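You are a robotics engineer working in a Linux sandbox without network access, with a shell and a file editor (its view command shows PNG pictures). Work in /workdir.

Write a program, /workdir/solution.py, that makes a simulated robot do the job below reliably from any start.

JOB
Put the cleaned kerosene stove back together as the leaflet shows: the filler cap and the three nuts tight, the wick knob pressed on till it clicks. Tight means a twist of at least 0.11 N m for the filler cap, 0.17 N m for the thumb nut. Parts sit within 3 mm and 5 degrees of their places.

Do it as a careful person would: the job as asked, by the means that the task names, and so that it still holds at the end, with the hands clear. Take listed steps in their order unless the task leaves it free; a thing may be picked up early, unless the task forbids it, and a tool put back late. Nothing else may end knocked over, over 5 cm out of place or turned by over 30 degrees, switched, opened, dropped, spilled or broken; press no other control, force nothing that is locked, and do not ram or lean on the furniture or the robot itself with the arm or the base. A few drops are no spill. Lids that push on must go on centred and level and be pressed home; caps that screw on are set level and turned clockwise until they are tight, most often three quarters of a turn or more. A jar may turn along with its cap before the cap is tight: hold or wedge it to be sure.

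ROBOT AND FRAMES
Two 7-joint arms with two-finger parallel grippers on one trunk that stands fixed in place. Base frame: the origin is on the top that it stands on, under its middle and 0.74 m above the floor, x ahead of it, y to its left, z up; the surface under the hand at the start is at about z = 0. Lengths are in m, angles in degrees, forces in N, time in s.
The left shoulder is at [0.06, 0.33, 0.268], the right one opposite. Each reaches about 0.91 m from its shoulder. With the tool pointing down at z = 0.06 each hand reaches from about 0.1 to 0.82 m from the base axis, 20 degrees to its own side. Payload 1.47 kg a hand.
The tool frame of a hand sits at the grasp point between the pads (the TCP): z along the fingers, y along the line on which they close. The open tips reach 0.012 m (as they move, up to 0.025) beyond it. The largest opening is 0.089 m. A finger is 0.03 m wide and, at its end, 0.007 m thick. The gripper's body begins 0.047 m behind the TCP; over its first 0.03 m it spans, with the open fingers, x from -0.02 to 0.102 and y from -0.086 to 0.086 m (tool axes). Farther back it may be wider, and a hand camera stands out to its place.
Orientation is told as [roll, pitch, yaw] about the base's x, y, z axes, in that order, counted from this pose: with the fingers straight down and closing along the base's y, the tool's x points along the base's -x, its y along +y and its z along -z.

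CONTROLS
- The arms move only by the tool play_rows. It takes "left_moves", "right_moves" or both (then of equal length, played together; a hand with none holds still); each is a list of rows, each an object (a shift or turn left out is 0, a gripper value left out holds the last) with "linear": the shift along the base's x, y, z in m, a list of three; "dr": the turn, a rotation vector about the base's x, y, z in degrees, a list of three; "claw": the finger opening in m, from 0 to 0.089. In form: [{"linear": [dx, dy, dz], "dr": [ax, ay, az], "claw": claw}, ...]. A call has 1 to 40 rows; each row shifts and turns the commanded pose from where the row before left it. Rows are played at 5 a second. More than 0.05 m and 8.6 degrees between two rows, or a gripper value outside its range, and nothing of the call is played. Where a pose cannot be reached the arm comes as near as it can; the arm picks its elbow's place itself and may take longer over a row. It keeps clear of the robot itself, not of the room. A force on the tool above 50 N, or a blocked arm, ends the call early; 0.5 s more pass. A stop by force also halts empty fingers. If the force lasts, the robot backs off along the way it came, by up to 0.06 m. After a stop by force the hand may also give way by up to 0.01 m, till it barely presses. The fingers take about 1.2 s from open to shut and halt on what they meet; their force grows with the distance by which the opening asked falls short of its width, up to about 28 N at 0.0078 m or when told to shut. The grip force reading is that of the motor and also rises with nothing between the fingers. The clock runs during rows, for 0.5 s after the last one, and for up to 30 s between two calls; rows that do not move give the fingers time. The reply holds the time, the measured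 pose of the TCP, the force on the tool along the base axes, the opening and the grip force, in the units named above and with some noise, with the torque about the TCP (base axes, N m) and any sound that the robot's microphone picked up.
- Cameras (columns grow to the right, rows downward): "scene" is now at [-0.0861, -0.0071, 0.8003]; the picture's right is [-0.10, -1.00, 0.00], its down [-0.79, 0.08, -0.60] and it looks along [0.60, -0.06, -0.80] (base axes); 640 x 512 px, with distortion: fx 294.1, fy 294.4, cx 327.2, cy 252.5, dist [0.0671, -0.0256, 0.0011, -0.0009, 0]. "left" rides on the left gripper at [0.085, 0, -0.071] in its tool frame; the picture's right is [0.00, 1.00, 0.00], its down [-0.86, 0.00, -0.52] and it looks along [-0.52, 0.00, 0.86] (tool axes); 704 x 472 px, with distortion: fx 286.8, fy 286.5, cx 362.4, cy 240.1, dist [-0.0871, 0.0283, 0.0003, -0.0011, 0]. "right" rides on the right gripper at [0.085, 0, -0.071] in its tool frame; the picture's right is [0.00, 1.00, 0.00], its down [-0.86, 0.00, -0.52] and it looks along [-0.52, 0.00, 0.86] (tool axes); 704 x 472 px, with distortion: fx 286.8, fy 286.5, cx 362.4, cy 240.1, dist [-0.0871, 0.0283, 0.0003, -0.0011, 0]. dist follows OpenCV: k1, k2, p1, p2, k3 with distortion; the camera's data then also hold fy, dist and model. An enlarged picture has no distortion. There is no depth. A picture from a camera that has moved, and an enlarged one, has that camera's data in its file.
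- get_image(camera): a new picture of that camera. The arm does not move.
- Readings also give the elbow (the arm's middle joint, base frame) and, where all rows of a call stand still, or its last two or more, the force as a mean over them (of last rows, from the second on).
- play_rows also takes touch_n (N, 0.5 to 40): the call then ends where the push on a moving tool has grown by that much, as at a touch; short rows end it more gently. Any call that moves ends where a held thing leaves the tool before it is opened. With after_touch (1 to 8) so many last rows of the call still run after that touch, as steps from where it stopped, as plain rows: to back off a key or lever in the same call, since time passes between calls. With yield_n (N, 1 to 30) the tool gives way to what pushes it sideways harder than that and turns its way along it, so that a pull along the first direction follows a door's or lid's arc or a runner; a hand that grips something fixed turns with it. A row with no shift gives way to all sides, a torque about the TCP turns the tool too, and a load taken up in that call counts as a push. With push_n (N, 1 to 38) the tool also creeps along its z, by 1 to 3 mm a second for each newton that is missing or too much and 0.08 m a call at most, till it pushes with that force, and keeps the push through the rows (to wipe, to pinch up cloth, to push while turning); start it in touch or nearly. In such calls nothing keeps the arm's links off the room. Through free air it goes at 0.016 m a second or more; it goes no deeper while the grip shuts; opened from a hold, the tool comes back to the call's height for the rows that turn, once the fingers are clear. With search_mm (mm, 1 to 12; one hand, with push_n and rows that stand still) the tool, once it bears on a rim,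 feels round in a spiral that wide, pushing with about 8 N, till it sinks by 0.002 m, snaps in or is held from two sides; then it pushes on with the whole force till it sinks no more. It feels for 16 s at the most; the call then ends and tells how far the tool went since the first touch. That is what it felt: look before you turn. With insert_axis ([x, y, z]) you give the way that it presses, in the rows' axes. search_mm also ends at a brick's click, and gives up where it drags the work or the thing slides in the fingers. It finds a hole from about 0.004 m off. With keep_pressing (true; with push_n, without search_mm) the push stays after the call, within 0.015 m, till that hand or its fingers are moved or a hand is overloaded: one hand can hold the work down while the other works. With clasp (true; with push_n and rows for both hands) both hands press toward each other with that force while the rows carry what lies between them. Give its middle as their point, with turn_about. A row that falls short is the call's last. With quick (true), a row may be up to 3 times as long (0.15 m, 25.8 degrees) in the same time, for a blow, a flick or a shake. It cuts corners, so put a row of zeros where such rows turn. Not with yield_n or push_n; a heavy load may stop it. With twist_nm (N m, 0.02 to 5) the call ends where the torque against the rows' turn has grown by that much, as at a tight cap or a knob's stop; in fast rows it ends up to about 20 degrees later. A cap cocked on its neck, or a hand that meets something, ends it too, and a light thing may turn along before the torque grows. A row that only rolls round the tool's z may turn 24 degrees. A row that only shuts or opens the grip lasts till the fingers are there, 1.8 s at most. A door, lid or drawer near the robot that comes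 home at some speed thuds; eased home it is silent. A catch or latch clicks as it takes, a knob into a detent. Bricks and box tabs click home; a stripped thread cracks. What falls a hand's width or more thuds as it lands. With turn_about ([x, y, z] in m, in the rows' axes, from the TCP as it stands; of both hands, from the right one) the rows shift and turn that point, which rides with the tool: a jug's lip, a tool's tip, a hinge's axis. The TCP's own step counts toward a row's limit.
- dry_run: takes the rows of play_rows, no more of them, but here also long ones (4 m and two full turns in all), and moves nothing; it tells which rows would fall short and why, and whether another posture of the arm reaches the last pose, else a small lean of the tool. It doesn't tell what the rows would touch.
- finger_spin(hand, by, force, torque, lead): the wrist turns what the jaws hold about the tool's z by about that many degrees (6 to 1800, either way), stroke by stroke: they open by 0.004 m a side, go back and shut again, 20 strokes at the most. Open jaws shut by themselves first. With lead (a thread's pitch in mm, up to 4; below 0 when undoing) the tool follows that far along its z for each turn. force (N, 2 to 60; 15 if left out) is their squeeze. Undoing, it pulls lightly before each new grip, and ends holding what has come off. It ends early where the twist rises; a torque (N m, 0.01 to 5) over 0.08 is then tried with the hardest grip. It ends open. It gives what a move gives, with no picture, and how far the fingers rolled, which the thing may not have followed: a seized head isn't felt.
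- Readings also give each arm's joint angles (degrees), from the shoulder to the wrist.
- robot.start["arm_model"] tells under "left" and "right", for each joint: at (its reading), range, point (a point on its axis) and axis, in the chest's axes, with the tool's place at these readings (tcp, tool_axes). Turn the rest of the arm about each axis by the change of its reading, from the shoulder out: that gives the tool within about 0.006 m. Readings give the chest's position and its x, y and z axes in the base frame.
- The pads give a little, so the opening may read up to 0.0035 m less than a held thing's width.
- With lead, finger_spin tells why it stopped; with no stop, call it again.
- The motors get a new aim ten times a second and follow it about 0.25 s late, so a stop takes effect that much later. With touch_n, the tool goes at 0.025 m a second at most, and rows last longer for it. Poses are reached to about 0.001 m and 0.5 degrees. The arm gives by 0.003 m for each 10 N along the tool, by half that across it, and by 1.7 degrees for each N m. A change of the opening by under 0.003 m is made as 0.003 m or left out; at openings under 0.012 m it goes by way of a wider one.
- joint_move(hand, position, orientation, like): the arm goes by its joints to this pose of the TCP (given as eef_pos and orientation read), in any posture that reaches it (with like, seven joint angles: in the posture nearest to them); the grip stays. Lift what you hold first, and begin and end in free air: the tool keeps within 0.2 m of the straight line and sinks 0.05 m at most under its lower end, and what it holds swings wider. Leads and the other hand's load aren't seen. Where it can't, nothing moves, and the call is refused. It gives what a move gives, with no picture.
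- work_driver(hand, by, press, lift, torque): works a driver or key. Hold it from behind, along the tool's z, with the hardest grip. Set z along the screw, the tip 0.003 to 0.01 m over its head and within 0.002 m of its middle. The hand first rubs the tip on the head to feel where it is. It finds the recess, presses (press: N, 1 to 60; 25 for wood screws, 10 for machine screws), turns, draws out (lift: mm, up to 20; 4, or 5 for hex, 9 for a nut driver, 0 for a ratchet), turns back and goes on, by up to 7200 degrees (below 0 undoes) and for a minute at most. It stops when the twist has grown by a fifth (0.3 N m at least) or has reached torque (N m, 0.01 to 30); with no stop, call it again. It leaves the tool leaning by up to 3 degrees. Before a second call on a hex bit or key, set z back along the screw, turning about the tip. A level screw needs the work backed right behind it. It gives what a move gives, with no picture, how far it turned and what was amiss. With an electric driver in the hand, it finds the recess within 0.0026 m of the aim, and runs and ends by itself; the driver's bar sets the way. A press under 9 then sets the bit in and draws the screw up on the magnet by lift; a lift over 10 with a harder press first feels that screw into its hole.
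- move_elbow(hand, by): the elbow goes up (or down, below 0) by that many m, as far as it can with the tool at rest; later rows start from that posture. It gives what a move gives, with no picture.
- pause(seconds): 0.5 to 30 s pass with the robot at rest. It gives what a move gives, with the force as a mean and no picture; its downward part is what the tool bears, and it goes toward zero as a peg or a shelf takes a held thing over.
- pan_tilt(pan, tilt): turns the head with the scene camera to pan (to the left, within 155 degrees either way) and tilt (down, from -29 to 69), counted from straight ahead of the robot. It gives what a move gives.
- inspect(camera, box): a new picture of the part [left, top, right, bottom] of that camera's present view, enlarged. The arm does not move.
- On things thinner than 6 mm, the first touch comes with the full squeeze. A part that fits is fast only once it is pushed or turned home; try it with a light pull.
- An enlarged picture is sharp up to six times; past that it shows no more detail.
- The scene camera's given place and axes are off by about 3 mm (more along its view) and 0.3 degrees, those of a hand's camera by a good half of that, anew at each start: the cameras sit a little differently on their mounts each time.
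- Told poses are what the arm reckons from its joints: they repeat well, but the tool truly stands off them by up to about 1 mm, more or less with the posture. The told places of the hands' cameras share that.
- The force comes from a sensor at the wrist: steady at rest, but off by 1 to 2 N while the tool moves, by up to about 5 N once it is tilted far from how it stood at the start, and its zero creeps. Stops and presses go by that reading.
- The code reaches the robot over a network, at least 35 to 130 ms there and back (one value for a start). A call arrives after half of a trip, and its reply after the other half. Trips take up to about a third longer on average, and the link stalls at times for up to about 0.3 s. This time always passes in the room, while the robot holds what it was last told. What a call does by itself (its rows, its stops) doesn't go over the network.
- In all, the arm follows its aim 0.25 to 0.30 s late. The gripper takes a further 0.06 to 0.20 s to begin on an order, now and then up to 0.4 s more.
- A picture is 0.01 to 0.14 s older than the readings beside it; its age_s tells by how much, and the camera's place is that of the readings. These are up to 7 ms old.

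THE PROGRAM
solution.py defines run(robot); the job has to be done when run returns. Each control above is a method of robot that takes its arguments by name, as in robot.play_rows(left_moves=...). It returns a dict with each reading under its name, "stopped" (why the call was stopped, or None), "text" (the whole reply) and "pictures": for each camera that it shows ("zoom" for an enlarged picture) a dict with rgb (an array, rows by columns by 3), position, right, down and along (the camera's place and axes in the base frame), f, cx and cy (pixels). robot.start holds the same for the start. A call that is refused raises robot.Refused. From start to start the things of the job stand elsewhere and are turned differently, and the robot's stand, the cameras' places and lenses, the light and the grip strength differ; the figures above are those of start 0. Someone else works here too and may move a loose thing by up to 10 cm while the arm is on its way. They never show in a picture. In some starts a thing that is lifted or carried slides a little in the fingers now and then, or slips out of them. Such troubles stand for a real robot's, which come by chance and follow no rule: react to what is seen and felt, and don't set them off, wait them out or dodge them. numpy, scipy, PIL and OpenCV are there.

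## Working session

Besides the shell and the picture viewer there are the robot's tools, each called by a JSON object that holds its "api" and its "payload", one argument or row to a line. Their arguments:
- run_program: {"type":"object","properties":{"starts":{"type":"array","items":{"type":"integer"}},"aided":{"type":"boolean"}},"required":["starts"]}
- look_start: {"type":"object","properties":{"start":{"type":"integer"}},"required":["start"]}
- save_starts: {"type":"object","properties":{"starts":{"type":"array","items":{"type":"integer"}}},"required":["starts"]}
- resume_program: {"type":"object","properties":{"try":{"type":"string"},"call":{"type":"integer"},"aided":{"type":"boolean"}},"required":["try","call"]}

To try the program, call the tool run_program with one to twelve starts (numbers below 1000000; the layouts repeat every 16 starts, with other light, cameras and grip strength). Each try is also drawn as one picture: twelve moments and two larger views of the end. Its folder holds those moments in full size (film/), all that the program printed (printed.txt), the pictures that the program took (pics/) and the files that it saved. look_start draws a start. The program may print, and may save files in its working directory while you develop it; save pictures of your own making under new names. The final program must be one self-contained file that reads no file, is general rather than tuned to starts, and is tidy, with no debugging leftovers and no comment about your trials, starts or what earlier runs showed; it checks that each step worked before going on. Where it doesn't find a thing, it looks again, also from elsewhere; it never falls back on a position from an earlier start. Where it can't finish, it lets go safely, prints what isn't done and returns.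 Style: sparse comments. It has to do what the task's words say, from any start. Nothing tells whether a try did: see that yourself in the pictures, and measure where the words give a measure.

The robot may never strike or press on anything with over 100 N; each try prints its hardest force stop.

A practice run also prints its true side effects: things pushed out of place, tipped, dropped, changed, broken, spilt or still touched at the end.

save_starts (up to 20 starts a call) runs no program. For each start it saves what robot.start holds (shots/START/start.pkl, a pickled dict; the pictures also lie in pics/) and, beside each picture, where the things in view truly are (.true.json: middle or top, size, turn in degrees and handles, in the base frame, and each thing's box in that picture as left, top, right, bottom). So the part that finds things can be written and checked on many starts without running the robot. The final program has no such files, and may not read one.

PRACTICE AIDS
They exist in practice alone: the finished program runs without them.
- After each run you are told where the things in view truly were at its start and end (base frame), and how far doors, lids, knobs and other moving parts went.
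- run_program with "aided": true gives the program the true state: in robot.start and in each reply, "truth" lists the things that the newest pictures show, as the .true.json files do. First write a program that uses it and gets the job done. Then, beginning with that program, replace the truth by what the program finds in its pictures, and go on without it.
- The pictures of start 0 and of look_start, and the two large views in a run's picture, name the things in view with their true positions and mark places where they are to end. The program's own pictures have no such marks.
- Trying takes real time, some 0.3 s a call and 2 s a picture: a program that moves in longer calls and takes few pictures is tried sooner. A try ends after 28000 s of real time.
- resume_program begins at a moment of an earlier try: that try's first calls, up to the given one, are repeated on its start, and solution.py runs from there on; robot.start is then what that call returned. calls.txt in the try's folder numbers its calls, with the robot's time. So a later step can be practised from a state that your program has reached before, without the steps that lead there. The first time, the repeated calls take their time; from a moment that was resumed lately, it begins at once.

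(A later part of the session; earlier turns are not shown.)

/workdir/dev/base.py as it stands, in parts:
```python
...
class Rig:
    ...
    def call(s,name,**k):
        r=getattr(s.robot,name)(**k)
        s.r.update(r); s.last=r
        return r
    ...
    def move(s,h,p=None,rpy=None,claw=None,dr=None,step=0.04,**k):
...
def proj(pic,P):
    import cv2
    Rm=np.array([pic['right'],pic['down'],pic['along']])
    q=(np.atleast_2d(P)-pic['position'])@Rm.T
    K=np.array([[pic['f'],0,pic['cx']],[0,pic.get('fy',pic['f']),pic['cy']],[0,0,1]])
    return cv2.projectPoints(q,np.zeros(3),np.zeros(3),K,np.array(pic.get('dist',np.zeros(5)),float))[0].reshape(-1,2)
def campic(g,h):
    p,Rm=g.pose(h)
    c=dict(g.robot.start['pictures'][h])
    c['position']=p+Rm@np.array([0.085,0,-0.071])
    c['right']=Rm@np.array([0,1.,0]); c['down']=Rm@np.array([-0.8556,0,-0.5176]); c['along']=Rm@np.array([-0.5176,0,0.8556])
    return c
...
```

View /workdir/pics/b.png

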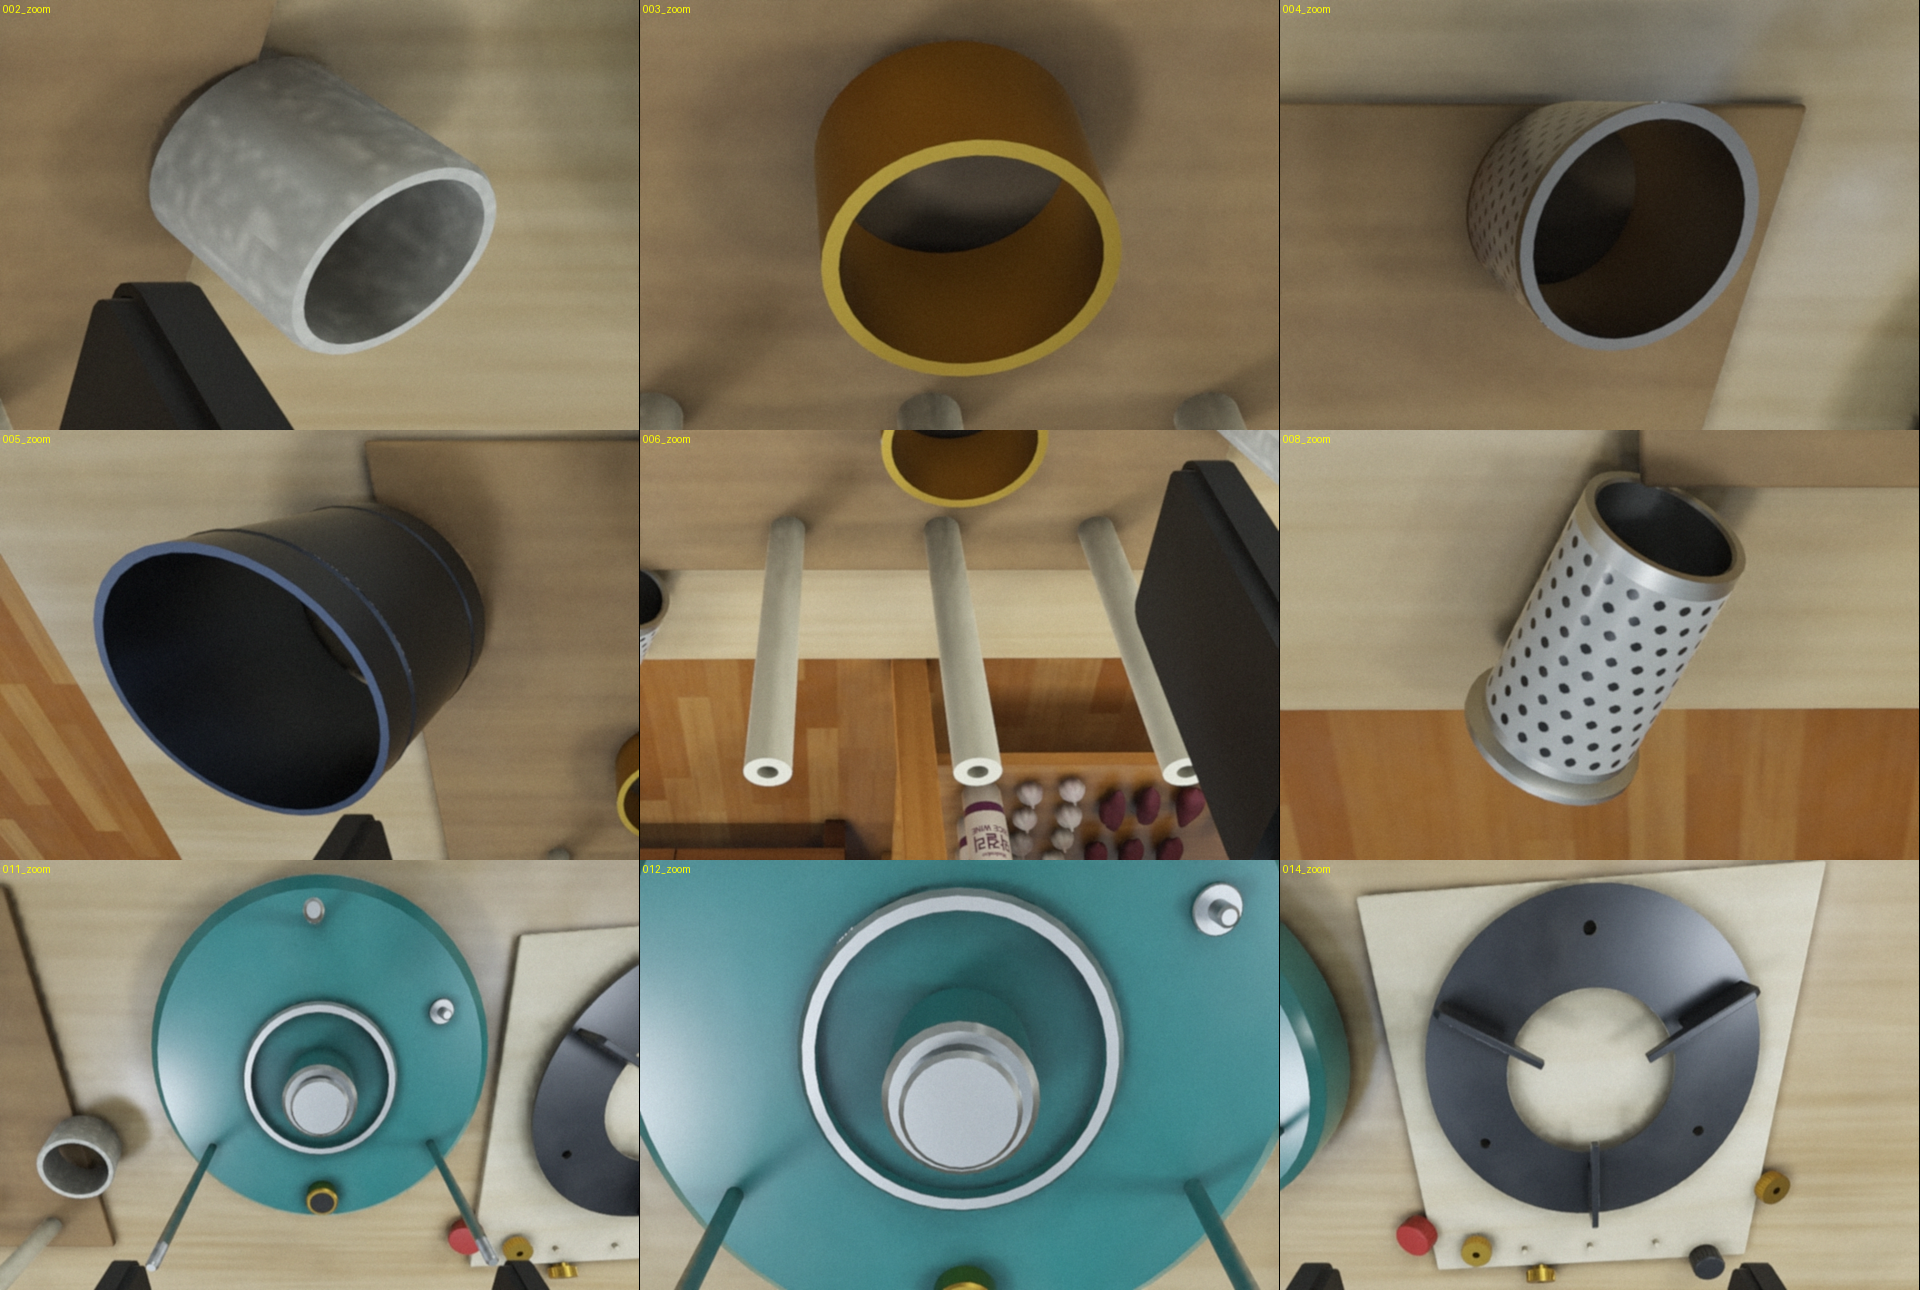

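View /workdir/pics/a.png

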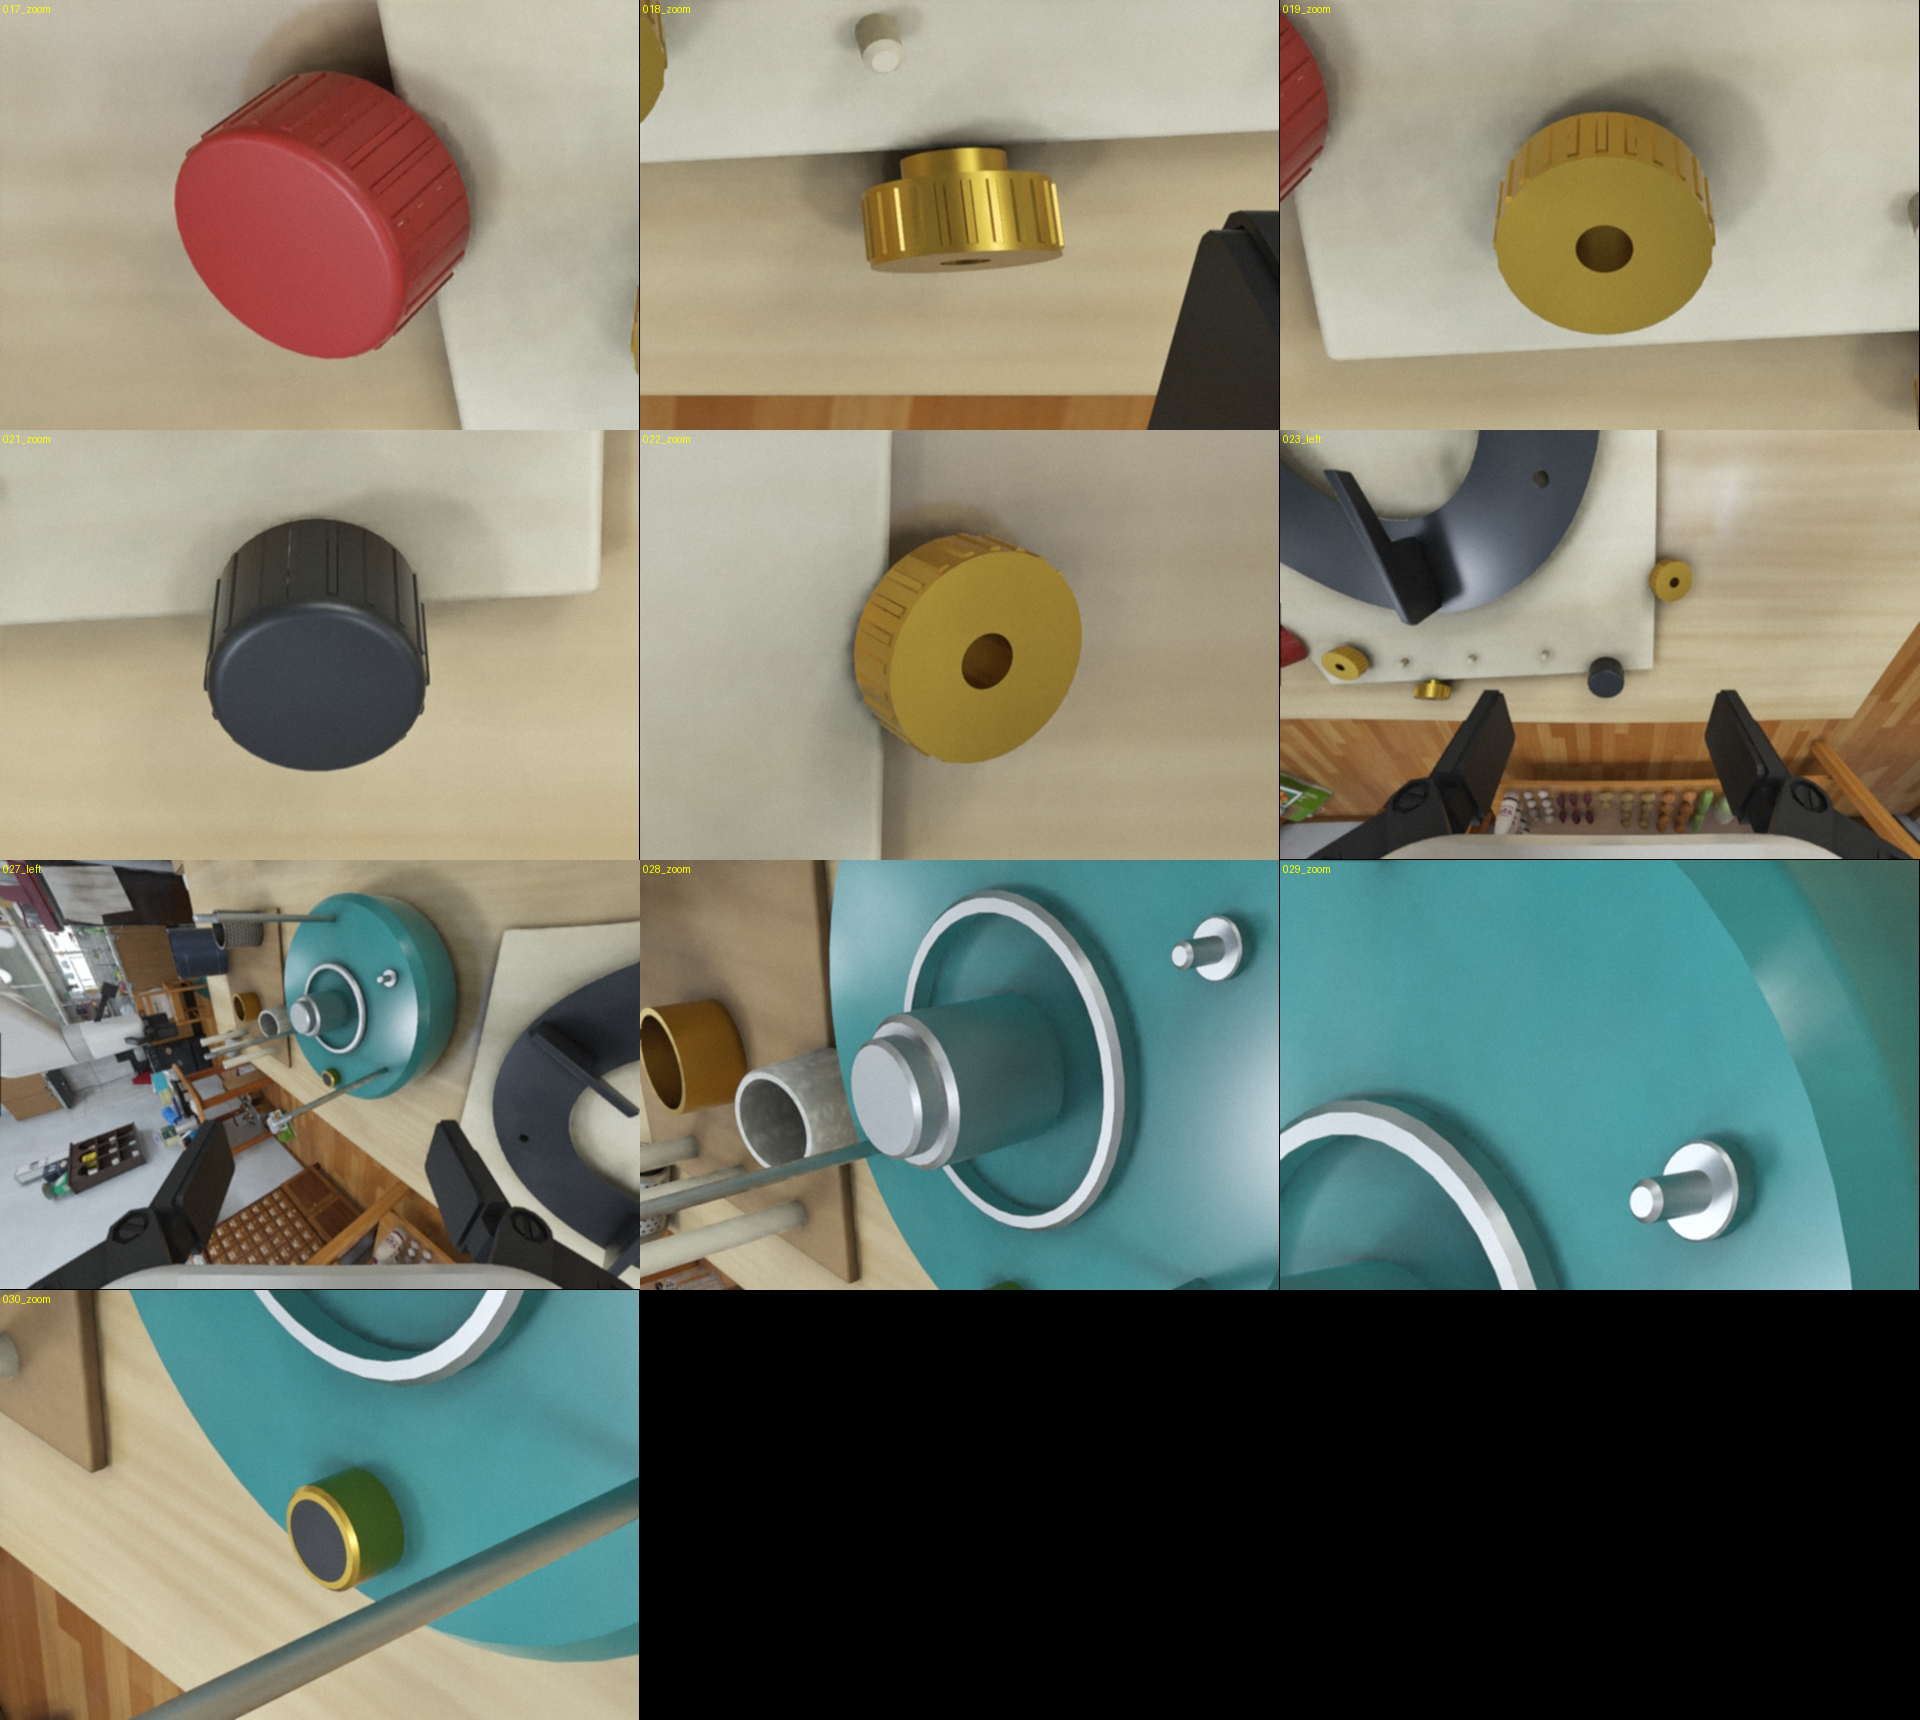

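```bash
cd /workdir; cat runs/005_start0/pics/012_zoom.json; echo; cat > dev/tri.py <<'EOF'
import json,numpy as np
def ray(run,n,u,v):
    import glob
    c=json.load(open(glob.glob(f'/workdir/runs/{run}*/pics/{n:03d}_*.json')[0]))
    d=np.array(c['along'])+np.array(c['right'])*(u-c['cx'])/c['f']+np.array(c['down'])*(v-c['cy'])/c['f']
    return np.array(c['position']),d/np.linalg.norm(d)
def tri(*rs):
    A=sum(np.eye(3)-np.outer(d,d) for p,d in rs); b=sum((np.eye(3)-np.outer(d,d))@p for p,d in rs)
    return np.linalg.solve(A,b)
def atz(r,z): return r[0]+r[1]*(z-r[0][2])/r[1][2]
EOF
cd dev; python3 -c "
from tri import *
np.set_printoptions(precision=4,suppress=True)
R='005'
print('tube top',tri(ray(R,12,353,275),ray(R,28,266,262)))
print('spindle tip',tri(ray(R,12,647,62),ray(R,28,596,104.5)))
print('collar',tri(ray(R,12,636,53),ray(R,28,632,97)))
print('ring',tri(ray(R,12,353,211),ray(R,28,407,220)))
print('neck',tri(ray(R,11,354,374),ray(R,30,352,273)))
for z in (0.06,0.07):
  print([atz(ray(R,11,u*1.1,(v-860)*1.1),z) for u,v in((213,1146),(431,1142))])
print([atz(ray(R,11,u*1.1,(v-860)*1.1),0.187) for u,v in((150,1268),(493,1260),(314,909))])
print('ring r',[atz(ray(R,12,(u-640)*1.1,(1050-860)*1.1),0.066) for u in (799,804,816,1106,1119,1124)])
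print('tube r',[atz(ray(R,12,(u-640)*1.1,(v-860)*1.1),z) for u,v,z in ((882,1095,.105),(1040,1095,.105),(888,1097,.107),(1034,1097,.107),(898,1108,.113),(1023,1108,.113),(904,1110,.115),(1018,1110,.115))])
"
```

```text
{"position": [0.3645, 0.0138, 0.3321], "right": [0.0, 1.0, 0.0007], "down": [0.8557, -0.0004, 0.5175], "along": [0.5175, 0.0005, -0.8557], "f": 986.9, "cx": 354.5, "cy": 472.8, "age_s": 0.025}
tube top [0.4456 0.0136 0.1078]
spindle tip [0.4033 0.0851 0.075 ]
collar [0.403  0.0851 0.0639]
ring [0.4437 0.0136 0.062 ]
neck [0.5296 0.0148 0.0722]
[array([ 0.4914, -0.0617,  0.06  ]), array([0.4884, 0.0907, 0.06  ])]
[array([ 0.4868, -0.0589,  0.07  ]), array([0.4838, 0.0879, 0.07  ])]
[array([ 0.4919, -0.0624,  0.187 ]), array([0.4873, 0.0897, 0.187 ]), array([0.3583, 0.0119, 0.187 ])]
ring r [array([ 0.4418, -0.0347,  0.066 ]), array([ 0.4418, -0.0333,  0.066 ]), array([ 0.4418, -0.0297,  0.066 ]), array([0.4418, 0.0569, 0.066 ]), array([0.4418, 0.0607, 0.066 ]), array([0.4418, 0.0622, 0.066 ])]
tube r [array([ 0.4423, -0.0071,  0.105 ]), array([0.4423, 0.0343, 0.105 ]), array([ 0.4422, -0.0053,  0.107 ]), array([0.4422, 0.0325, 0.107 ]), array([ 0.443 , -0.0024,  0.113 ]), array([0.443 , 0.0294, 0.113 ]), array([ 0.4428, -0.0008,  0.115 ]), array([0.4428, 0.028 , 0.115 ])]
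```

```bash
cd /workdir
cat > dev/a_geom.py <<'EOF'
"""Reassembles the kerosene stove in the leaflet's order."""
import re

import cv2
import numpy as np
from scipy import ndimage
from scipy.spatial.transform import Rotation

MM = 0.001
X, Y, Z = np.eye(3)
DOWN = np.diag([-1.0, 1.0, -1.0])


def unit(v):
    return v / (np.linalg.norm(v, axis=-1, keepdims=True) + 1e-12)


def pose(rot=np.eye(3), at=(0, 0, 0)):
    T = np.eye(4)
    T[:3, :3], T[:3, 3] = rot, at
    return T


def shift(x=0.0, y=0.0, z=0.0):
    return pose(at=(x, y, z))


def turn(axis, degrees):
    return Rotation.from_rotvec(np.asarray(axis, float) * np.radians(degrees)).as_matrix()


def nudge(v):
    return pose(Rotation.from_rotvec(v[3:]).as_matrix(), v[:3])


def inv(T):
    return pose(T[:3, :3].T, -T[:3, :3].T @ T[:3, 3])


def carry(T, points):
    return np.asarray(points) @ T[:3, :3].T + T[:3, 3]


def angle(a, b):
    return np.degrees(np.arccos(np.clip(unit(a) @ unit(b), -1, 1)))


def swing(a, b):
    """Smallest rotation that takes direction a to direction b."""
    axis = np.cross(a, b)
    if np.linalg.norm(axis) < 1e-9:
        axis = np.cross(a, X if abs(a[0]) < 0.9 else Y)
    return turn(unit(axis), angle(a, b))


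def heading(degrees):
    return turn(Z, degrees) @ X


def bearing(v):
    return np.degrees(np.arctan2(v[1], v[0]))


def tilt(T):
    return angle(T[:3, 2], Z)


def gap(a, b):
    return float(np.hypot(*(a[:2] - b[:2])))


class Shape:
    """Turned profiles (x, y, [(r, z), ...]) and boxes (yaw, low, high), given in mm."""

    def __init__(self, turned=(), boxes=()):
        self.cones, points, along = [], [], []
        for x, y, profile in turned:
            centre, profile = np.array([x, y]) * MM, np.array(profile, float) * MM
            self.cones += [(*centre, *a, *(b - a)) for a, b in zip(profile, profile[1:])]
            for r, z in dict.fromkeys(map(tuple, profile[profile[:, 0] > 0])):
                a = np.linspace(0, 2 * np.pi, 48 if r > 9 * MM else 16, endpoint=False)
                points.append(np.c_[centre + r * np.c_[np.cos(a), np.sin(a)], a * 0 + z])
                along.append(np.c_[-np.sin(a), np.cos(a), a * 0])
        self.cones = np.array(self.cones).reshape(-1, 6)
        self.boxes = [(turn(Z, yaw), np.array(low) * MM, np.array(high) * MM) for yaw, low, high in boxes]
        for rot, low, high in self.boxes:
            for k, corner in np.ndindex(3, 4):
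                pick = np.roll([0, corner % 2, corner // 2], k)
                steps = np.linspace(0.1, 0.9, 6)[:, None] * np.eye(3)[k]
                points.append((low + (pick + steps) * (high - low)) @ rot.T)
                along.append(np.tile(rot[:, k], (6, 1)))
        self.points, self.along = np.vstack(points), np.vstack(along)

    def edges(self, eye):
        """Points and tangents of all rims, and of the walls' outlines as seen from eye."""
        walls = self.cones[(np.abs(self.cones[:, 5]) > 3.5 * MM) & (np.abs(self.cones[:, 4]) < 1e-6)]
        offset = eye[:2] - walls[:, :2]
        spread = np.arccos(np.minimum(walls[:, 2] / np.hypot(*offset.T), 1))
        a = np.arctan2(offset[:, 1], offset[:, 0])[:, None] + np.outer(spread, [-1, 1])
        sides = np.empty((len(walls), 2, 12, 3))
        sides[..., 0] = (walls[:, :1] + walls[:, 2:3] * np.cos(a))[..., None]
        sides[..., 1] = (walls[:, 1:2] + walls[:, 2:3] * np.sin(a))[..., None]
        sides[..., 2] = (walls[:, 3:4] + walls[:, 5:6] * np.linspace(0.08, 0.92, 12))[:, None]
        sides = sides.reshape(-1, 3)
        return np.vstack([self.points, sides]), np.vstack([self.along, np.tile(Z, (len(sides), 1))])

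    def hides(self, eye, points, slack=0.3 * MM):
        """Which of the points lie behind this shape as seen from eye."""
        ray = points - eye
        ray = np.where(np.abs(ray) < 1e-7, 1e-7, ray)
        end = 1 - slack / np.linalg.norm(ray, axis=1, keepdims=True)
        x, y, r, z, dr, dz = self.cones.T
        t0, dt = (z - eye[2]) / ray[:, 2:], dz / ray[:, 2:]
        ax, ay = eye[0] - x + ray[:, :1] * t0, eye[1] - y + ray[:, 1:2] * t0
        bx, by = ray[:, :1] * dt, ray[:, 1:2] * dt
        a, b, c = bx * bx + by * by - dr * dr + 1e-18, ax * bx + ay * by - r * dr, ax * ax + ay * ay - r * r
        square = b * b - a * c
        hidden = np.zeros(len(points), bool)
        for sign in (-1, 1):
            s = (-b + sign * np.sqrt(np.maximum(square, 0))) / a
            t = t0 + s * dt
            hidden |= ((square > 0) & (s >= 0) & (s <= 1) & (t > 0) & (t < end)).any(1)
        for rot, low, high in self.boxes:
            step = ray @ rot
            step = np.where(np.abs(step) < 1e-9, 1e-9, step)
            t = np.sort([(low - eye @ rot) / step, (high - eye @ rot) / step], axis=0)
            enter, leave = t[0].max(1), t[1].min(1)
            hidden |= (leave - enter > 1e-4) & (leave > 0) & (enter < end[:, 0])
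        return hidden
EOF
cat > dev/c_vision.py <<'EOF'


def finger_tip(opening):
    """How far the fingertips reach beyond the TCP at this opening."""
    return float(np.interp(opening, [0, 0.02, 0.04, 0.06, 0.075, 0.089], [25, 24.4, 22.6, 19.4, 16, 12])) * MM


def finger_shape(opening):
    half, tip = opening / 2 / MM, finger_tip(opening) / MM
    return Shape(boxes=[(0, (x0, min(s * y0, s * y1), z0), (x1, max(s * y0, s * y1), z1))
                        for s in (-1, 1)
                        for x0, x1, y0, y1, z0, z1 in ((-17, 17, half - 0.5, half + 12, -50, tip + 1),
                                                       (-14, 14, half + 4, 86, -60, tip - 45))])


class View:
    """An undistorted picture; mount is the camera's calibration, shared by all its pictures."""

    def __init__(self, picture, mount, tool=None, opening=None):
        self.rgb = picture["rgb"]
        self.log = cv2.GaussianBlur(np.log(self.rgb.astype(np.float32) + 25), (0, 0), 0.8)
        self.f, self.centre = picture["f"], np.array([picture["cx"], picture["cy"]])
        axes = Rotation.from_matrix(np.c_[picture["right"], picture["down"], picture["along"]])
        self.told, self.mount = pose(axes.as_matrix(), picture["position"]), mount
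        self.tool, self.opening = tool, opening
        self.fingers = [] if tool is None else [(finger_shape(opening), tool)]

    @property
    def camera(self):
        return self.told @ nudge(self.mount)

    def project(self, points):
        q = carry(inv(self.camera), points)
        return self.centre + self.f * q[..., :2] / np.maximum(q[..., 2:], 0.01)

    def ray(self, uv):
        uv = (np.asarray(uv, float) - self.centre) / self.f
        return unit(np.concatenate([uv, np.ones_like(uv[..., :1])], -1) @ self.camera[:3, :3].T)

    def at_height(self, uv, z):
        eye, ray = self.camera[:3, 3], self.ray(uv)
        return eye + ray * (z - eye[2]) / np.minimum(ray[..., 2:], -1e-3)

    def inside(self, uv, margin=3):
        return ((uv > margin) & (uv < np.array(self.rgb.shape[1::-1]) - margin)).all(-1)

    def covered(self, points, others=()):
        hidden = ~self.inside(self.project(points))
        eye = self.camera[:3, 3]
        for shape, T in [*self.fingers, *others]:
            hidden |= shape.hides(carry(inv(T), eye), carry(inv(T), points))
        return hidden


def lookup(image, uv):
    uv = np.asarray(uv, np.float32)
    return cv2.remap(image, uv[..., 0], uv[..., 1], cv2.INTER_LINEAR, borderMode=cv2.BORDER_REPLICATE)


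class Outline:
    """The edges of a posed shape that a view should show, and how they move with the pose."""

    def __init__(self, view, shape, T, others=()):
        self.view = view
        rel = inv(view.camera) @ T
        eye = inv(rel)[:3, 3]
        points, along = shape.edges(eye)
        seen = np.flatnonzero(~shape.hides(eye, points))
        self.whole = len(seen)
        self.index = seen[~view.covered(carry(T, points[seen]), others)]
        self.points, along = points[self.index], along[self.index] @ rel[:3, :3].T
        q = carry(rel, self.points)
        flat = q[:, :2] / q[:, 2:]
        self.uv = view.centre + view.f * flat
        self.tangent = unit(along[:, :2] - flat * along[:, 2:])
        self.normal = self.tangent[:, ::-1] * [-1, 1]
        self.scale = view.f / max(rel[2, 3], 0.05)
        pull = np.c_[self.normal, -(self.normal * flat).sum(1)] * view.f / q[:, 2:]
        local = pull @ rel[:3, :3]
        self.by_pose = np.c_[local, np.cross(self.points, local)]
        self.by_mount = -np.c_[pull, np.cross(q, pull)]

    def contrast(self, reach):
        """Edge strength across each point, at whole pixels from -reach to reach."""
        steps = np.arange(-reach - 1, reach + 2)
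        line = self.uv[:, None] + steps[:, None] * self.normal[:, None]
        colour = sum(lookup(self.view.log, line + k * self.tangent[:, None]) for k in (-2, 0, 2)) / 3
        return np.linalg.norm(colour[:, 2:] - colour[:, :-2], axis=2) / 2

    def match(self, reach):
        """Offset in pixels to the likeliest edge near each point, and its weight from 0 to 1."""
        if not len(self.uv):
            return np.zeros(0), np.zeros(0)
        span = int(reach) + 3
        g = self.contrast(span)
        before, here, after = g[:, :-2], g[:, 1:-1], g[:, 2:]
        offset = np.arange(1 - span, span) + (before - after) / np.minimum(2 * (before - 2 * here + after), -1e-9)
        weight = ((here > before) & (here >= after)) * here ** 2 / (here ** 2 + EDGE ** 2)
        best = np.arange(len(g)), np.argmax(weight * np.exp(-2 * np.minimum(np.abs(offset) / reach, 9) ** 2), 1)
        found = np.abs(offset[best]) < reach
        return np.where(found, offset[best], 0), weight[best] * found


EDGE = 0.03
EOF
cat > dev/collect.py <<'EOF'
import pickle
DATA=[]
def shot(g,h,P,half,tag=''):
    c=campic(g,h)
    u,v=proj(c,np.array(P,float))[0]
    d=np.dot(np.array(P)-c['position'],c['along'])
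    hh=min(235,max(39,half*c['f']/d)); hw=min(351,hh*1.49)
    u=np.clip(u,hw,704-hw); v=np.clip(v,hh,472-hh)
    r=g.call('inspect',camera=h,box=[int(u-hw),int(v-hh),int(u+hw),int(v+hh)])
    z=r['pictures']['zoom']
    p,Rm=g.pose(h); T=np.eye(4); T[:3,:3]=Rm; T[:3,3]=p
    DATA.append(dict(pic=z,hand=h,tool=T,opening=g.r[h+'_gripper_width'],tag=tag,joints=g.r[h+'_joint angles']))
    return r
def save():
    pickle.dump(DATA,open('data.pkl','wb'))
EOF
cat dev/base.py dev/collect.py > solution.py; cat >> solution.py <<'EOF'
def run(robot):
    g=Rig(robot)
    C=np.array([.447,.013,0])
    def feats(h):
        r=shot(g,h,C+[0,0,.09],.14,'tank')
        shot(g,h,C+[0,0,.085],.05,'tube')
        shot(g,h,[.403,.085,.07],.02,'spindle')
        shot(g,h,[.531,.0148,.07],.02,'neck')
        shot(g,h,[.489,.09,.178],.01,'rod')
        return r
    g.move('right',[0.42,-0.4,0.36])
    g.move('left',[0.46,0.03,0.26])
    r=feats('left'); print(r.keys())
    for k in range(3):
        g.move('left',dr=[0,0,90])
        feats('left')
    g.move('left',dr=[0,0,-180])
    g.move('left',[0.45,0.14,0.24],rpy=[-30,0,90])
    feats('left')
    g.move('left',[0.46,0.03,0.26],rpy=[0,0,90])
    g.move('left',dr=[0,0,180])
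    g.move('left',[0.45,0.17,0.2],rpy=[0,-30,270])
    feats('left')
    g.move('left',[0.45,0.2,0.16],rpy=[0,-48,270])
    feats('left')
    g.move('left',[0.45,0.25,0.28],rpy=[0,0,270])
    for k in range(4):
        shot(g,'left',[.468,.287,.03],.14,'plate')
        shot(g,'left',[.468,.287,.03],.07,'plate')
        if k<3: g.move('left',[0.46,0.29,0.2],dr=[0,0,-90])
    g.move('left',[0.60,0.29,0.1])
    for k in range(4):
        for n,P in (('cap',[.607,.151,.013]),('nut1',[.651,.254,.011]),('nut2',[.62,.2,.015]),('knob',[.632,.397,.017])): shot(g,'left',P,.02,n)
        if k<3: g.move('left',[0.60,0.27,0.14],dr=[0,0,90])
    g.move('left',[0.45,0.4,0.3],dr=[0,0,-180])
    g.move('right',[0.5,-0.33,0.26])
    for k in range(4):
        for n,P,hf in (('ring',[.516,-.175,.029],.04),('guide',[.517,-.306,.027],.04),('outer',[.368,-.262,.042],.055),('chimney',[.416,-.467,.06],.09),('post',[.596,-.306,.064],.07),('posttop',[.596,-.306,.12],.01),('inner',[.656,-.465,.021],.05)):
            shot(g,'right',P,hf,n)
        if k<3: g.move('right',dr=[0,0,-90])
    save()
EOF
```

```text
(no output)
```

{"api": "run_program", "payload": {
  "starts": [0]
}}

```text
start 0: the program ran to its end; ended at 68 s after 111 calls; force stops 0; side effects: none; picture: runs/006_start0/film.png
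truly, at the start (base frame, m): kerosene stove tank middle [0.447, 0.013, 0.094], turned 91.0 degrees; wick ring middle [0.516, -0.175, 0.029], turned -52.0 degrees; wick guide middle [0.517, -0.306, 0.027], turned -169.0 degrees; inner flame tube middle [0.656, -0.465, 0.021], turned 67.0 degrees; outer flame tube middle [0.368, -0.262, 0.042], turned -98.0 degrees; stove chimney middle [0.416, -0.467, 0.06], turned 104.0 degrees; stove top plate middle [0.468, 0.287, 0.035], turned 94.0 degrees; spacer post middle [0.596, -0.376, 0.064], turned 90.0 degrees; spacer post middle [0.596, -0.306, 0.064], turned 90.0 degrees; spacer post middle [0.596, -0.236, 0.064], turned 90.0 degrees; filler cap middle [0.607, 0.151, 0.013], turned 114.0 degrees; wick knob middle [0.632, 0.397, 0.017], turned 152.0 degrees; thumb nut middle [0.651, 0.254, 0.011], turned -132.0 degrees; thumb nut middle [0.562, 0.436, 0.009], turned 122.0 degrees; thumb nut middle [0.62, 0.2, 0.015], turned 91.0 degrees; stove leaflet middle [0.187, -0.044, 0.133], turned 85.0 degrees
truly, at the end (base frame, m): kerosene stove tank middle [0.447, 0.013, 0.094], turned 91.0 degrees; wick ring middle [0.516, -0.175, 0.029], turned -52.0 degrees; wick guide middle [0.517, -0.306, 0.027], turned -169.0 degrees; inner flame tube middle [0.656, -0.465, 0.021], turned 67.0 degrees; outer flame tube middle [0.368, -0.262, 0.042], turned -98.0 degrees; stove chimney middle [0.416, -0.467, 0.06], turned 104.0 degrees; stove top plate middle [0.468, 0.287, 0.035], turned 94.0 degrees; spacer post middle [0.596, -0.376, 0.064], turned 90.0 degrees; spacer post middle [0.596, -0.306, 0.064], turned 90.0 degrees; spacer post middle [0.596, -0.236, 0.064], turned 90.0 degrees; filler cap middle [0.607, 0.151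, 0.013], turned 114.0 degrees; wick knob middle [0.632, 0.397, 0.017], turned 152.0 degrees; thumb nut middle [0.651, 0.254, 0.011], turned -132.0 degrees; thumb nut middle [0.562, 0.436, 0.009], turned 122.0 degrees; thumb nut middle [0.62, 0.2, 0.015], turned 91.0 degrees; first stove board middle [0.481, -0.32, 0.019], turned 90.0 degrees
 about the tool's z of: [320.0, -90.0]"]
left 29.6 [0.4505, 0.1997, 0.1604] [-0.1, -48.0, -90.0] F [0.8, 1.1, -0.8] T [-0.19, 0.06, -0.07] w 0.0888 None ["left joints allow a turn about the tool's z of: [310.0, -120.0]"]
left 31.7 [0.4505, 0.2511, 0.2798] [0.5, -0.1, -89.7] F [-0.1, -0.1, -0.2] T [0.01, -0.02, 0.0] w 0.0888 None ["left joints allow a turn about the tool's z of: [330.0, -70.0]"]
left 34.7 [0.4597, 0.2884, 0.1993] [0.1, 0.1, 179.8] F [0.1, -0.2, -0.1] T [0.02, 0.0, 0.0] w 0.0888 None ["left joints allow a turn about the tool's z of: [230.0, -160.0]"]
left 37.6 [0.4599, 0.2903, 0.2007] [0.0, 0.1, 89.9] F [-0.2, 0.0, 0.0] T [0.01, -0.03, 0.01] w 0.0888 None ["left joints allow a turn about the tool's z of: [140.0, -250.0]"]
left 40.5 [0.4596, 0.2899, 0.199] [-0.1, 0.1, 0.1] F [-0.2, 0.2, -0.2] T [-0.03, -0.03, 0.0] w 0.0888 None ["left joints allow a turn about the tool's z of: [50.0, -340.0]"]
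left 42.2 [0.6005, 0.2894, 0.1007] [-0.1, 0.3, 0.3] F [-0.3, -0.2, 0.0] T [0.02, -0.05, 0.01] w 0.0888 None ["left joints allow a turn about the tool's z of: [40.0, -340.0]"]
left 45.2 [0.6004, 0.2705, 0.1399] [0.2, 0.1, 90.2] F [0.2, -0.3, 0.0] T [0.04, 0.02, 0.0] w 0.0888 None ["left joints allow a turn about the tool's z of: [130.0, -250.0]"]
left 48.3 [0.6005, 0.2705, 0.1397] [0.3, 0.1, -179.7] F [-0.1, 0.0, -0.2] T [0.0, -0.03, 0.01] w 0.0888 None ["left joints allow a turn about the tool's z of: [220.0, -160.0]"]
left 51.4 [0.6003, 0.2696, 0.1393] [0.2, 0.1, -89.6] F [0.0, 0.1, -0.2] T [-0.01, -0.01, 0.01] w 0.0888 None ["left joints allow a turn about the tool's z of: [310.0, -70.0]"]
left 56.6 [0.4504, 0.4006, 0.3005] [0.0, 0.2, 89.9] F [-0.3, 0.1, 0.0] T [-0.02, -0.05, 0.01] w 0.0888 None ["left joints allow a turn about the tool's z of: [70.0, -330.0]"]
right 58.0 [0.5, -0.3306, 0.2599] [-0.1, 0.2, 0.0] F [0.1, 0.2, -0.1] T [-0.02, 0.0, -0.01] w 0.0888 None ["right joints allow a turn about the tool's z of: [350.0, -40.0]"]
right 61.3 [0.5002, -0.3297, 0.2598] [0.0, -0.2, -90.0] F [0.1, 0.0, -0.2] T [0.0, 0.01, -0.01] w 0.0888 None ["right joints allow a turn about the tool's z of: [260.0, -130.0]"]
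right 64.5 [0.5004, -0.3299, 0.2599] [0.0, -0.1, -180.0] F [0.1, 0.1, -0.2] T [-0.01, 0.01, 0.0] w 0.0888 None ["right joints allow a turn about the tool's z of: [170.0, -220.0]"]
right 67.8 [0.5, -0.3302, 0.26] [-0.1, -0.1, 90.1] F [0.0, 0.0, 0.0] T [0.0, 0.01, 0.0] w 0.0888 None ["right joints allow a turn about the tool's z of: [80.0, -310.0]"]
```

```bash
cd /workdir; ls runs/006_start0; cat > dev/lib.py <<'EOF'
import glob,pickle,sys,os,time
_d=os.path.dirname(__file__)
for _f in sorted(glob.glob(_d+'/[a-y]_*.py')): exec(compile(open(_f).read(),_f,'exec'))
np.set_printoptions(precision=4,suppress=True,linewidth=200)
def overlay(view,items,others=(),scale=1.0):
    im=view.rgb.copy()
    for k,(shape,T) in enumerate(items):
        o=Outline(view,shape,T,others)
        col=[(255,0,255),(0,255,0),(255,255,0),(0,255,255)][k%4]
        for p,t in zip(o.uv,o.tangent):
            cv2.line(im,tuple(((p-2*t)*16).astype(int)),tuple(((p+2*t)*16).astype(int)),col,1,cv2.LINE_AA,4)
    return im
def sheet(ims,cols,W,out='/workdir/pics/a.png',labels=None):
    H=int(W*474/704); rows=(len(ims)+cols-1)//cols
    m=np.zeros((H*rows,W*cols,3),np.uint8)
    for k,im in enumerate(ims):
        s=min(W/im.shape[1],H/im.shape[0])
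        im=cv2.resize(im,None,fx=s,fy=s,interpolation=cv2.INTER_AREA)[:H,:W].copy()
        if labels: cv2.putText(im,str(labels[k]),(3,14),cv2.FONT_HERSHEY_SIMPLEX,0.45,(255,255,0),1,cv2.LINE_AA)
        m[(k//cols)*H:(k//cols)*H+im.shape[0],(k%cols)*W:(k%cols)*W+im.shape[1]]=im
    cv2.imwrite(out,m[...,::-1])
def dimfit(views,make,par,free,T,dofs,mounts=(),reaches=(12,8,5,3,2,2),perview=0):
    """joint fit of dimensions, pose, camera mounts; perview: sigma (m) of a free shift per tool pose"""
    par=dict(par); T=T.copy()
    groups=sorted({tuple(np.round(v.tool[:3,3],3))+tuple(np.round(v.tool[:3,0],1)) for v in views})
    for reach in reaches:
        sh=make(par); A=[];b=[];w=[]
        shs=[make({**par,k:par[k]+0.01}) for k in free]
        for v in views:
            o=Outline(v,sh,T); off,wt=o.match(reach)
            if not len(off): continue
            eye=carry(inv(T),v.camera[:3,3])
            cols=[((v.project(carry(T,s.edges(eye)[0][o.index]))-o.uv)*o.normal).sum(1)/0.01 for s in shs]
            J=np.c_[np.array(cols).T.reshape(len(off),-1),o.by_pose[:,dofs]*1e-3]
            for m in mounts: J=np.c_[J,o.by_mount*1e-3*(v.mount is m)]
            A.append(J);b.append(off);w.append(wt)
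        A=np.vstack(A);b=np.concatenate(b);w=np.concatenate(w)
        x=np.zeros(A.shape[1])
        for it in range(8):
            r=b-A@x; ww=w/(1+(r/(reach/4))**2)
            H=A.T@(A*ww[:,None])+np.eye(A.shape[1])*0.3
            x=np.linalg.solve(H,A.T@(ww*b))
        for i,k in enumerate(free): par[k]+=x[i]
        d=np.zeros(6); d[dofs]=x[len(free):len(free)+len(dofs)]*1e-3; T=T@nudge(d)
        for i,m in enumerate(mounts): m+=x[len(free)+len(dofs)+6*i:][:6]*1e-3
    sd=np.sqrt(np.diag(np.linalg.inv(H)))
    print('med res',np.median(np.abs(r[w>0.5])).round(2),'support',w.mean().round(2),{k:round(float(par[k]),2) for k in free})
    print('at',T[:3,3],'axis',T[:3,2],'yaw',bearing(T[:3,0]).round(2),[m*1e3 for m in mounts])
    return par,T
EOF
cat > dev/m1.py <<'EOF'
from lib import *
D=pickle.load(open('/workdir/runs/006_start0/data.pkl','rb'))
mount={'left':np.zeros(6),'right':np.zeros(6)}
V=lambda *tags:[View(d['pic'],mount[d['hand']],d['tool'],d['opening']) for d in D if d['tag'] in tags]
def tank(p):
    h=p['h']
    t=[(0,0,[(p['R'],0),(p['R'],p['hc']),(p['Rt'],h),(p['so'],h),(p['so'],p['sh']-p['sc']),(p['so']-p['sc'],p['sh']),(p['si'],p['sh']),(p['si'],h),(p['tr'],h),(p['tr'],p['th']-p['tc']),(p['tr']-p['tc'],p['th']),(p['ur'],p['th']),(p['ur'],p['uh']-p['uc']),(p['ur']-p['uc'],p['uh']),(0,p['uh'])])]
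    for a in (60,180,300):
        t.append((*(heading(a)[:2]*p['rr']),[(p['rod'],h),(p['rod'],p['rh']-p['rc']),(p['rod']-p['rc'],p['rh']),(0,p['rh'])]))
    t.append((p['nx'],0,[(p['nr'],h),(p['nr'],p['nh']-p['nc']),(p['nr']-p['nc'],p['nh']),(p['ni'],p['nh']),(0,p['nh'])]))
    t.append((p['kx'],p['ky'],[(p['cr'],h),(p['cr'],p['ch']),(p['kr'],p['ch']),(p['kr'],p['kh']-p['kc']),(p['kr']-p['kc'],p['kh']),(0,p['kh'])]))
    return Shape(t)
par=dict(R=110,hc=49,Rt=103,h=57,so=49,sh=62,sc=1.5,si=44,tr=21,th=100,tc=1.8,ur=16.3,uh=108,uc=1.5,rr=88,rod=3,rh=187,rc=1,nx=84,nr=10,nh=72,nc=1.2,ni=7.5,kx=-42,ky=72.5,cr=7,ch=63.5,kr=3,kh=75,kc=1)
T=pose(turn(Z,1.3),(0.4462,0.0136,0))
if __name__=='__main__':
    vs=V('tank')
    par,T=dimfit(vs,tank,par,['hc','Rt','h','rr','sh'],T,[0,1,2,5],[mount['left']],(6,5,4,3,2,2))
    vs=V('tank','tube','spindle','neck','rod')
    par,T=dimfit(vs,tank,par,[k for k in par if k not in('R',)],T,[0,1,2,5],[mount['left']],(5,5,4,4,3,3,2,2))
    pickle.dump((par,T,mount),open('tank.pkl','wb'))
    vs=[vs[i] for i in (25,26,27,28,29,30)]
    sheet([overlay(v,[(tank(par),T)]) for v in vs],3,640)
EOF
cd dev; time python3 m1.py
```

```text
calls.txt
data.pkl
film
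film.png
pics
printed.txt
solution.py
med res 0.66 support 0.84 {'hc': 49.86, 'Rt': 103.27, 'h': 59.4, 'rr': 88.25, 'sh': 65.9}
at [0.4469 0.0136 0.0003] axis [0. 0. 1.] yaw 1.28 [array([-0.4324,  1.4112, -0.9152,  1.9508,  2.8327, -1.613 ])]Traceback (most recent call last):
  File "/workdir/dev/m1.py", line 19, in <module>
    par,T=dimfit(vs,tank,par,[k for k in par if k not in('R',)],T,[0,1,2,5],[mount['left']],(5,5,4,4,3,3,2,2))
          ~~~~~~^^^^^^^^^^^^^^^^^^^^^^^^^^^^^^^^^^^^^^^^^^^^^^^^^^^^^^^^^^^^^^^^^^^^^^^^^^^^^^^^^^^^^^^^^^^^^^
  File "/workdir/dev/lib.py", line 33, in dimfit
    cols=[((v.project(carry(T,s.edges(eye)[0][o.index]))-o.uv)*o.normal).sum(1)/0.01 for s in shs]
                              ~~~~~~~~~~~~~~~^^^^^^^^^
IndexError: index 1264 is out of bounds for axis 0 with size 1264

real	0m2.737s
user	0m3.246s
sys	0m0.354s
```

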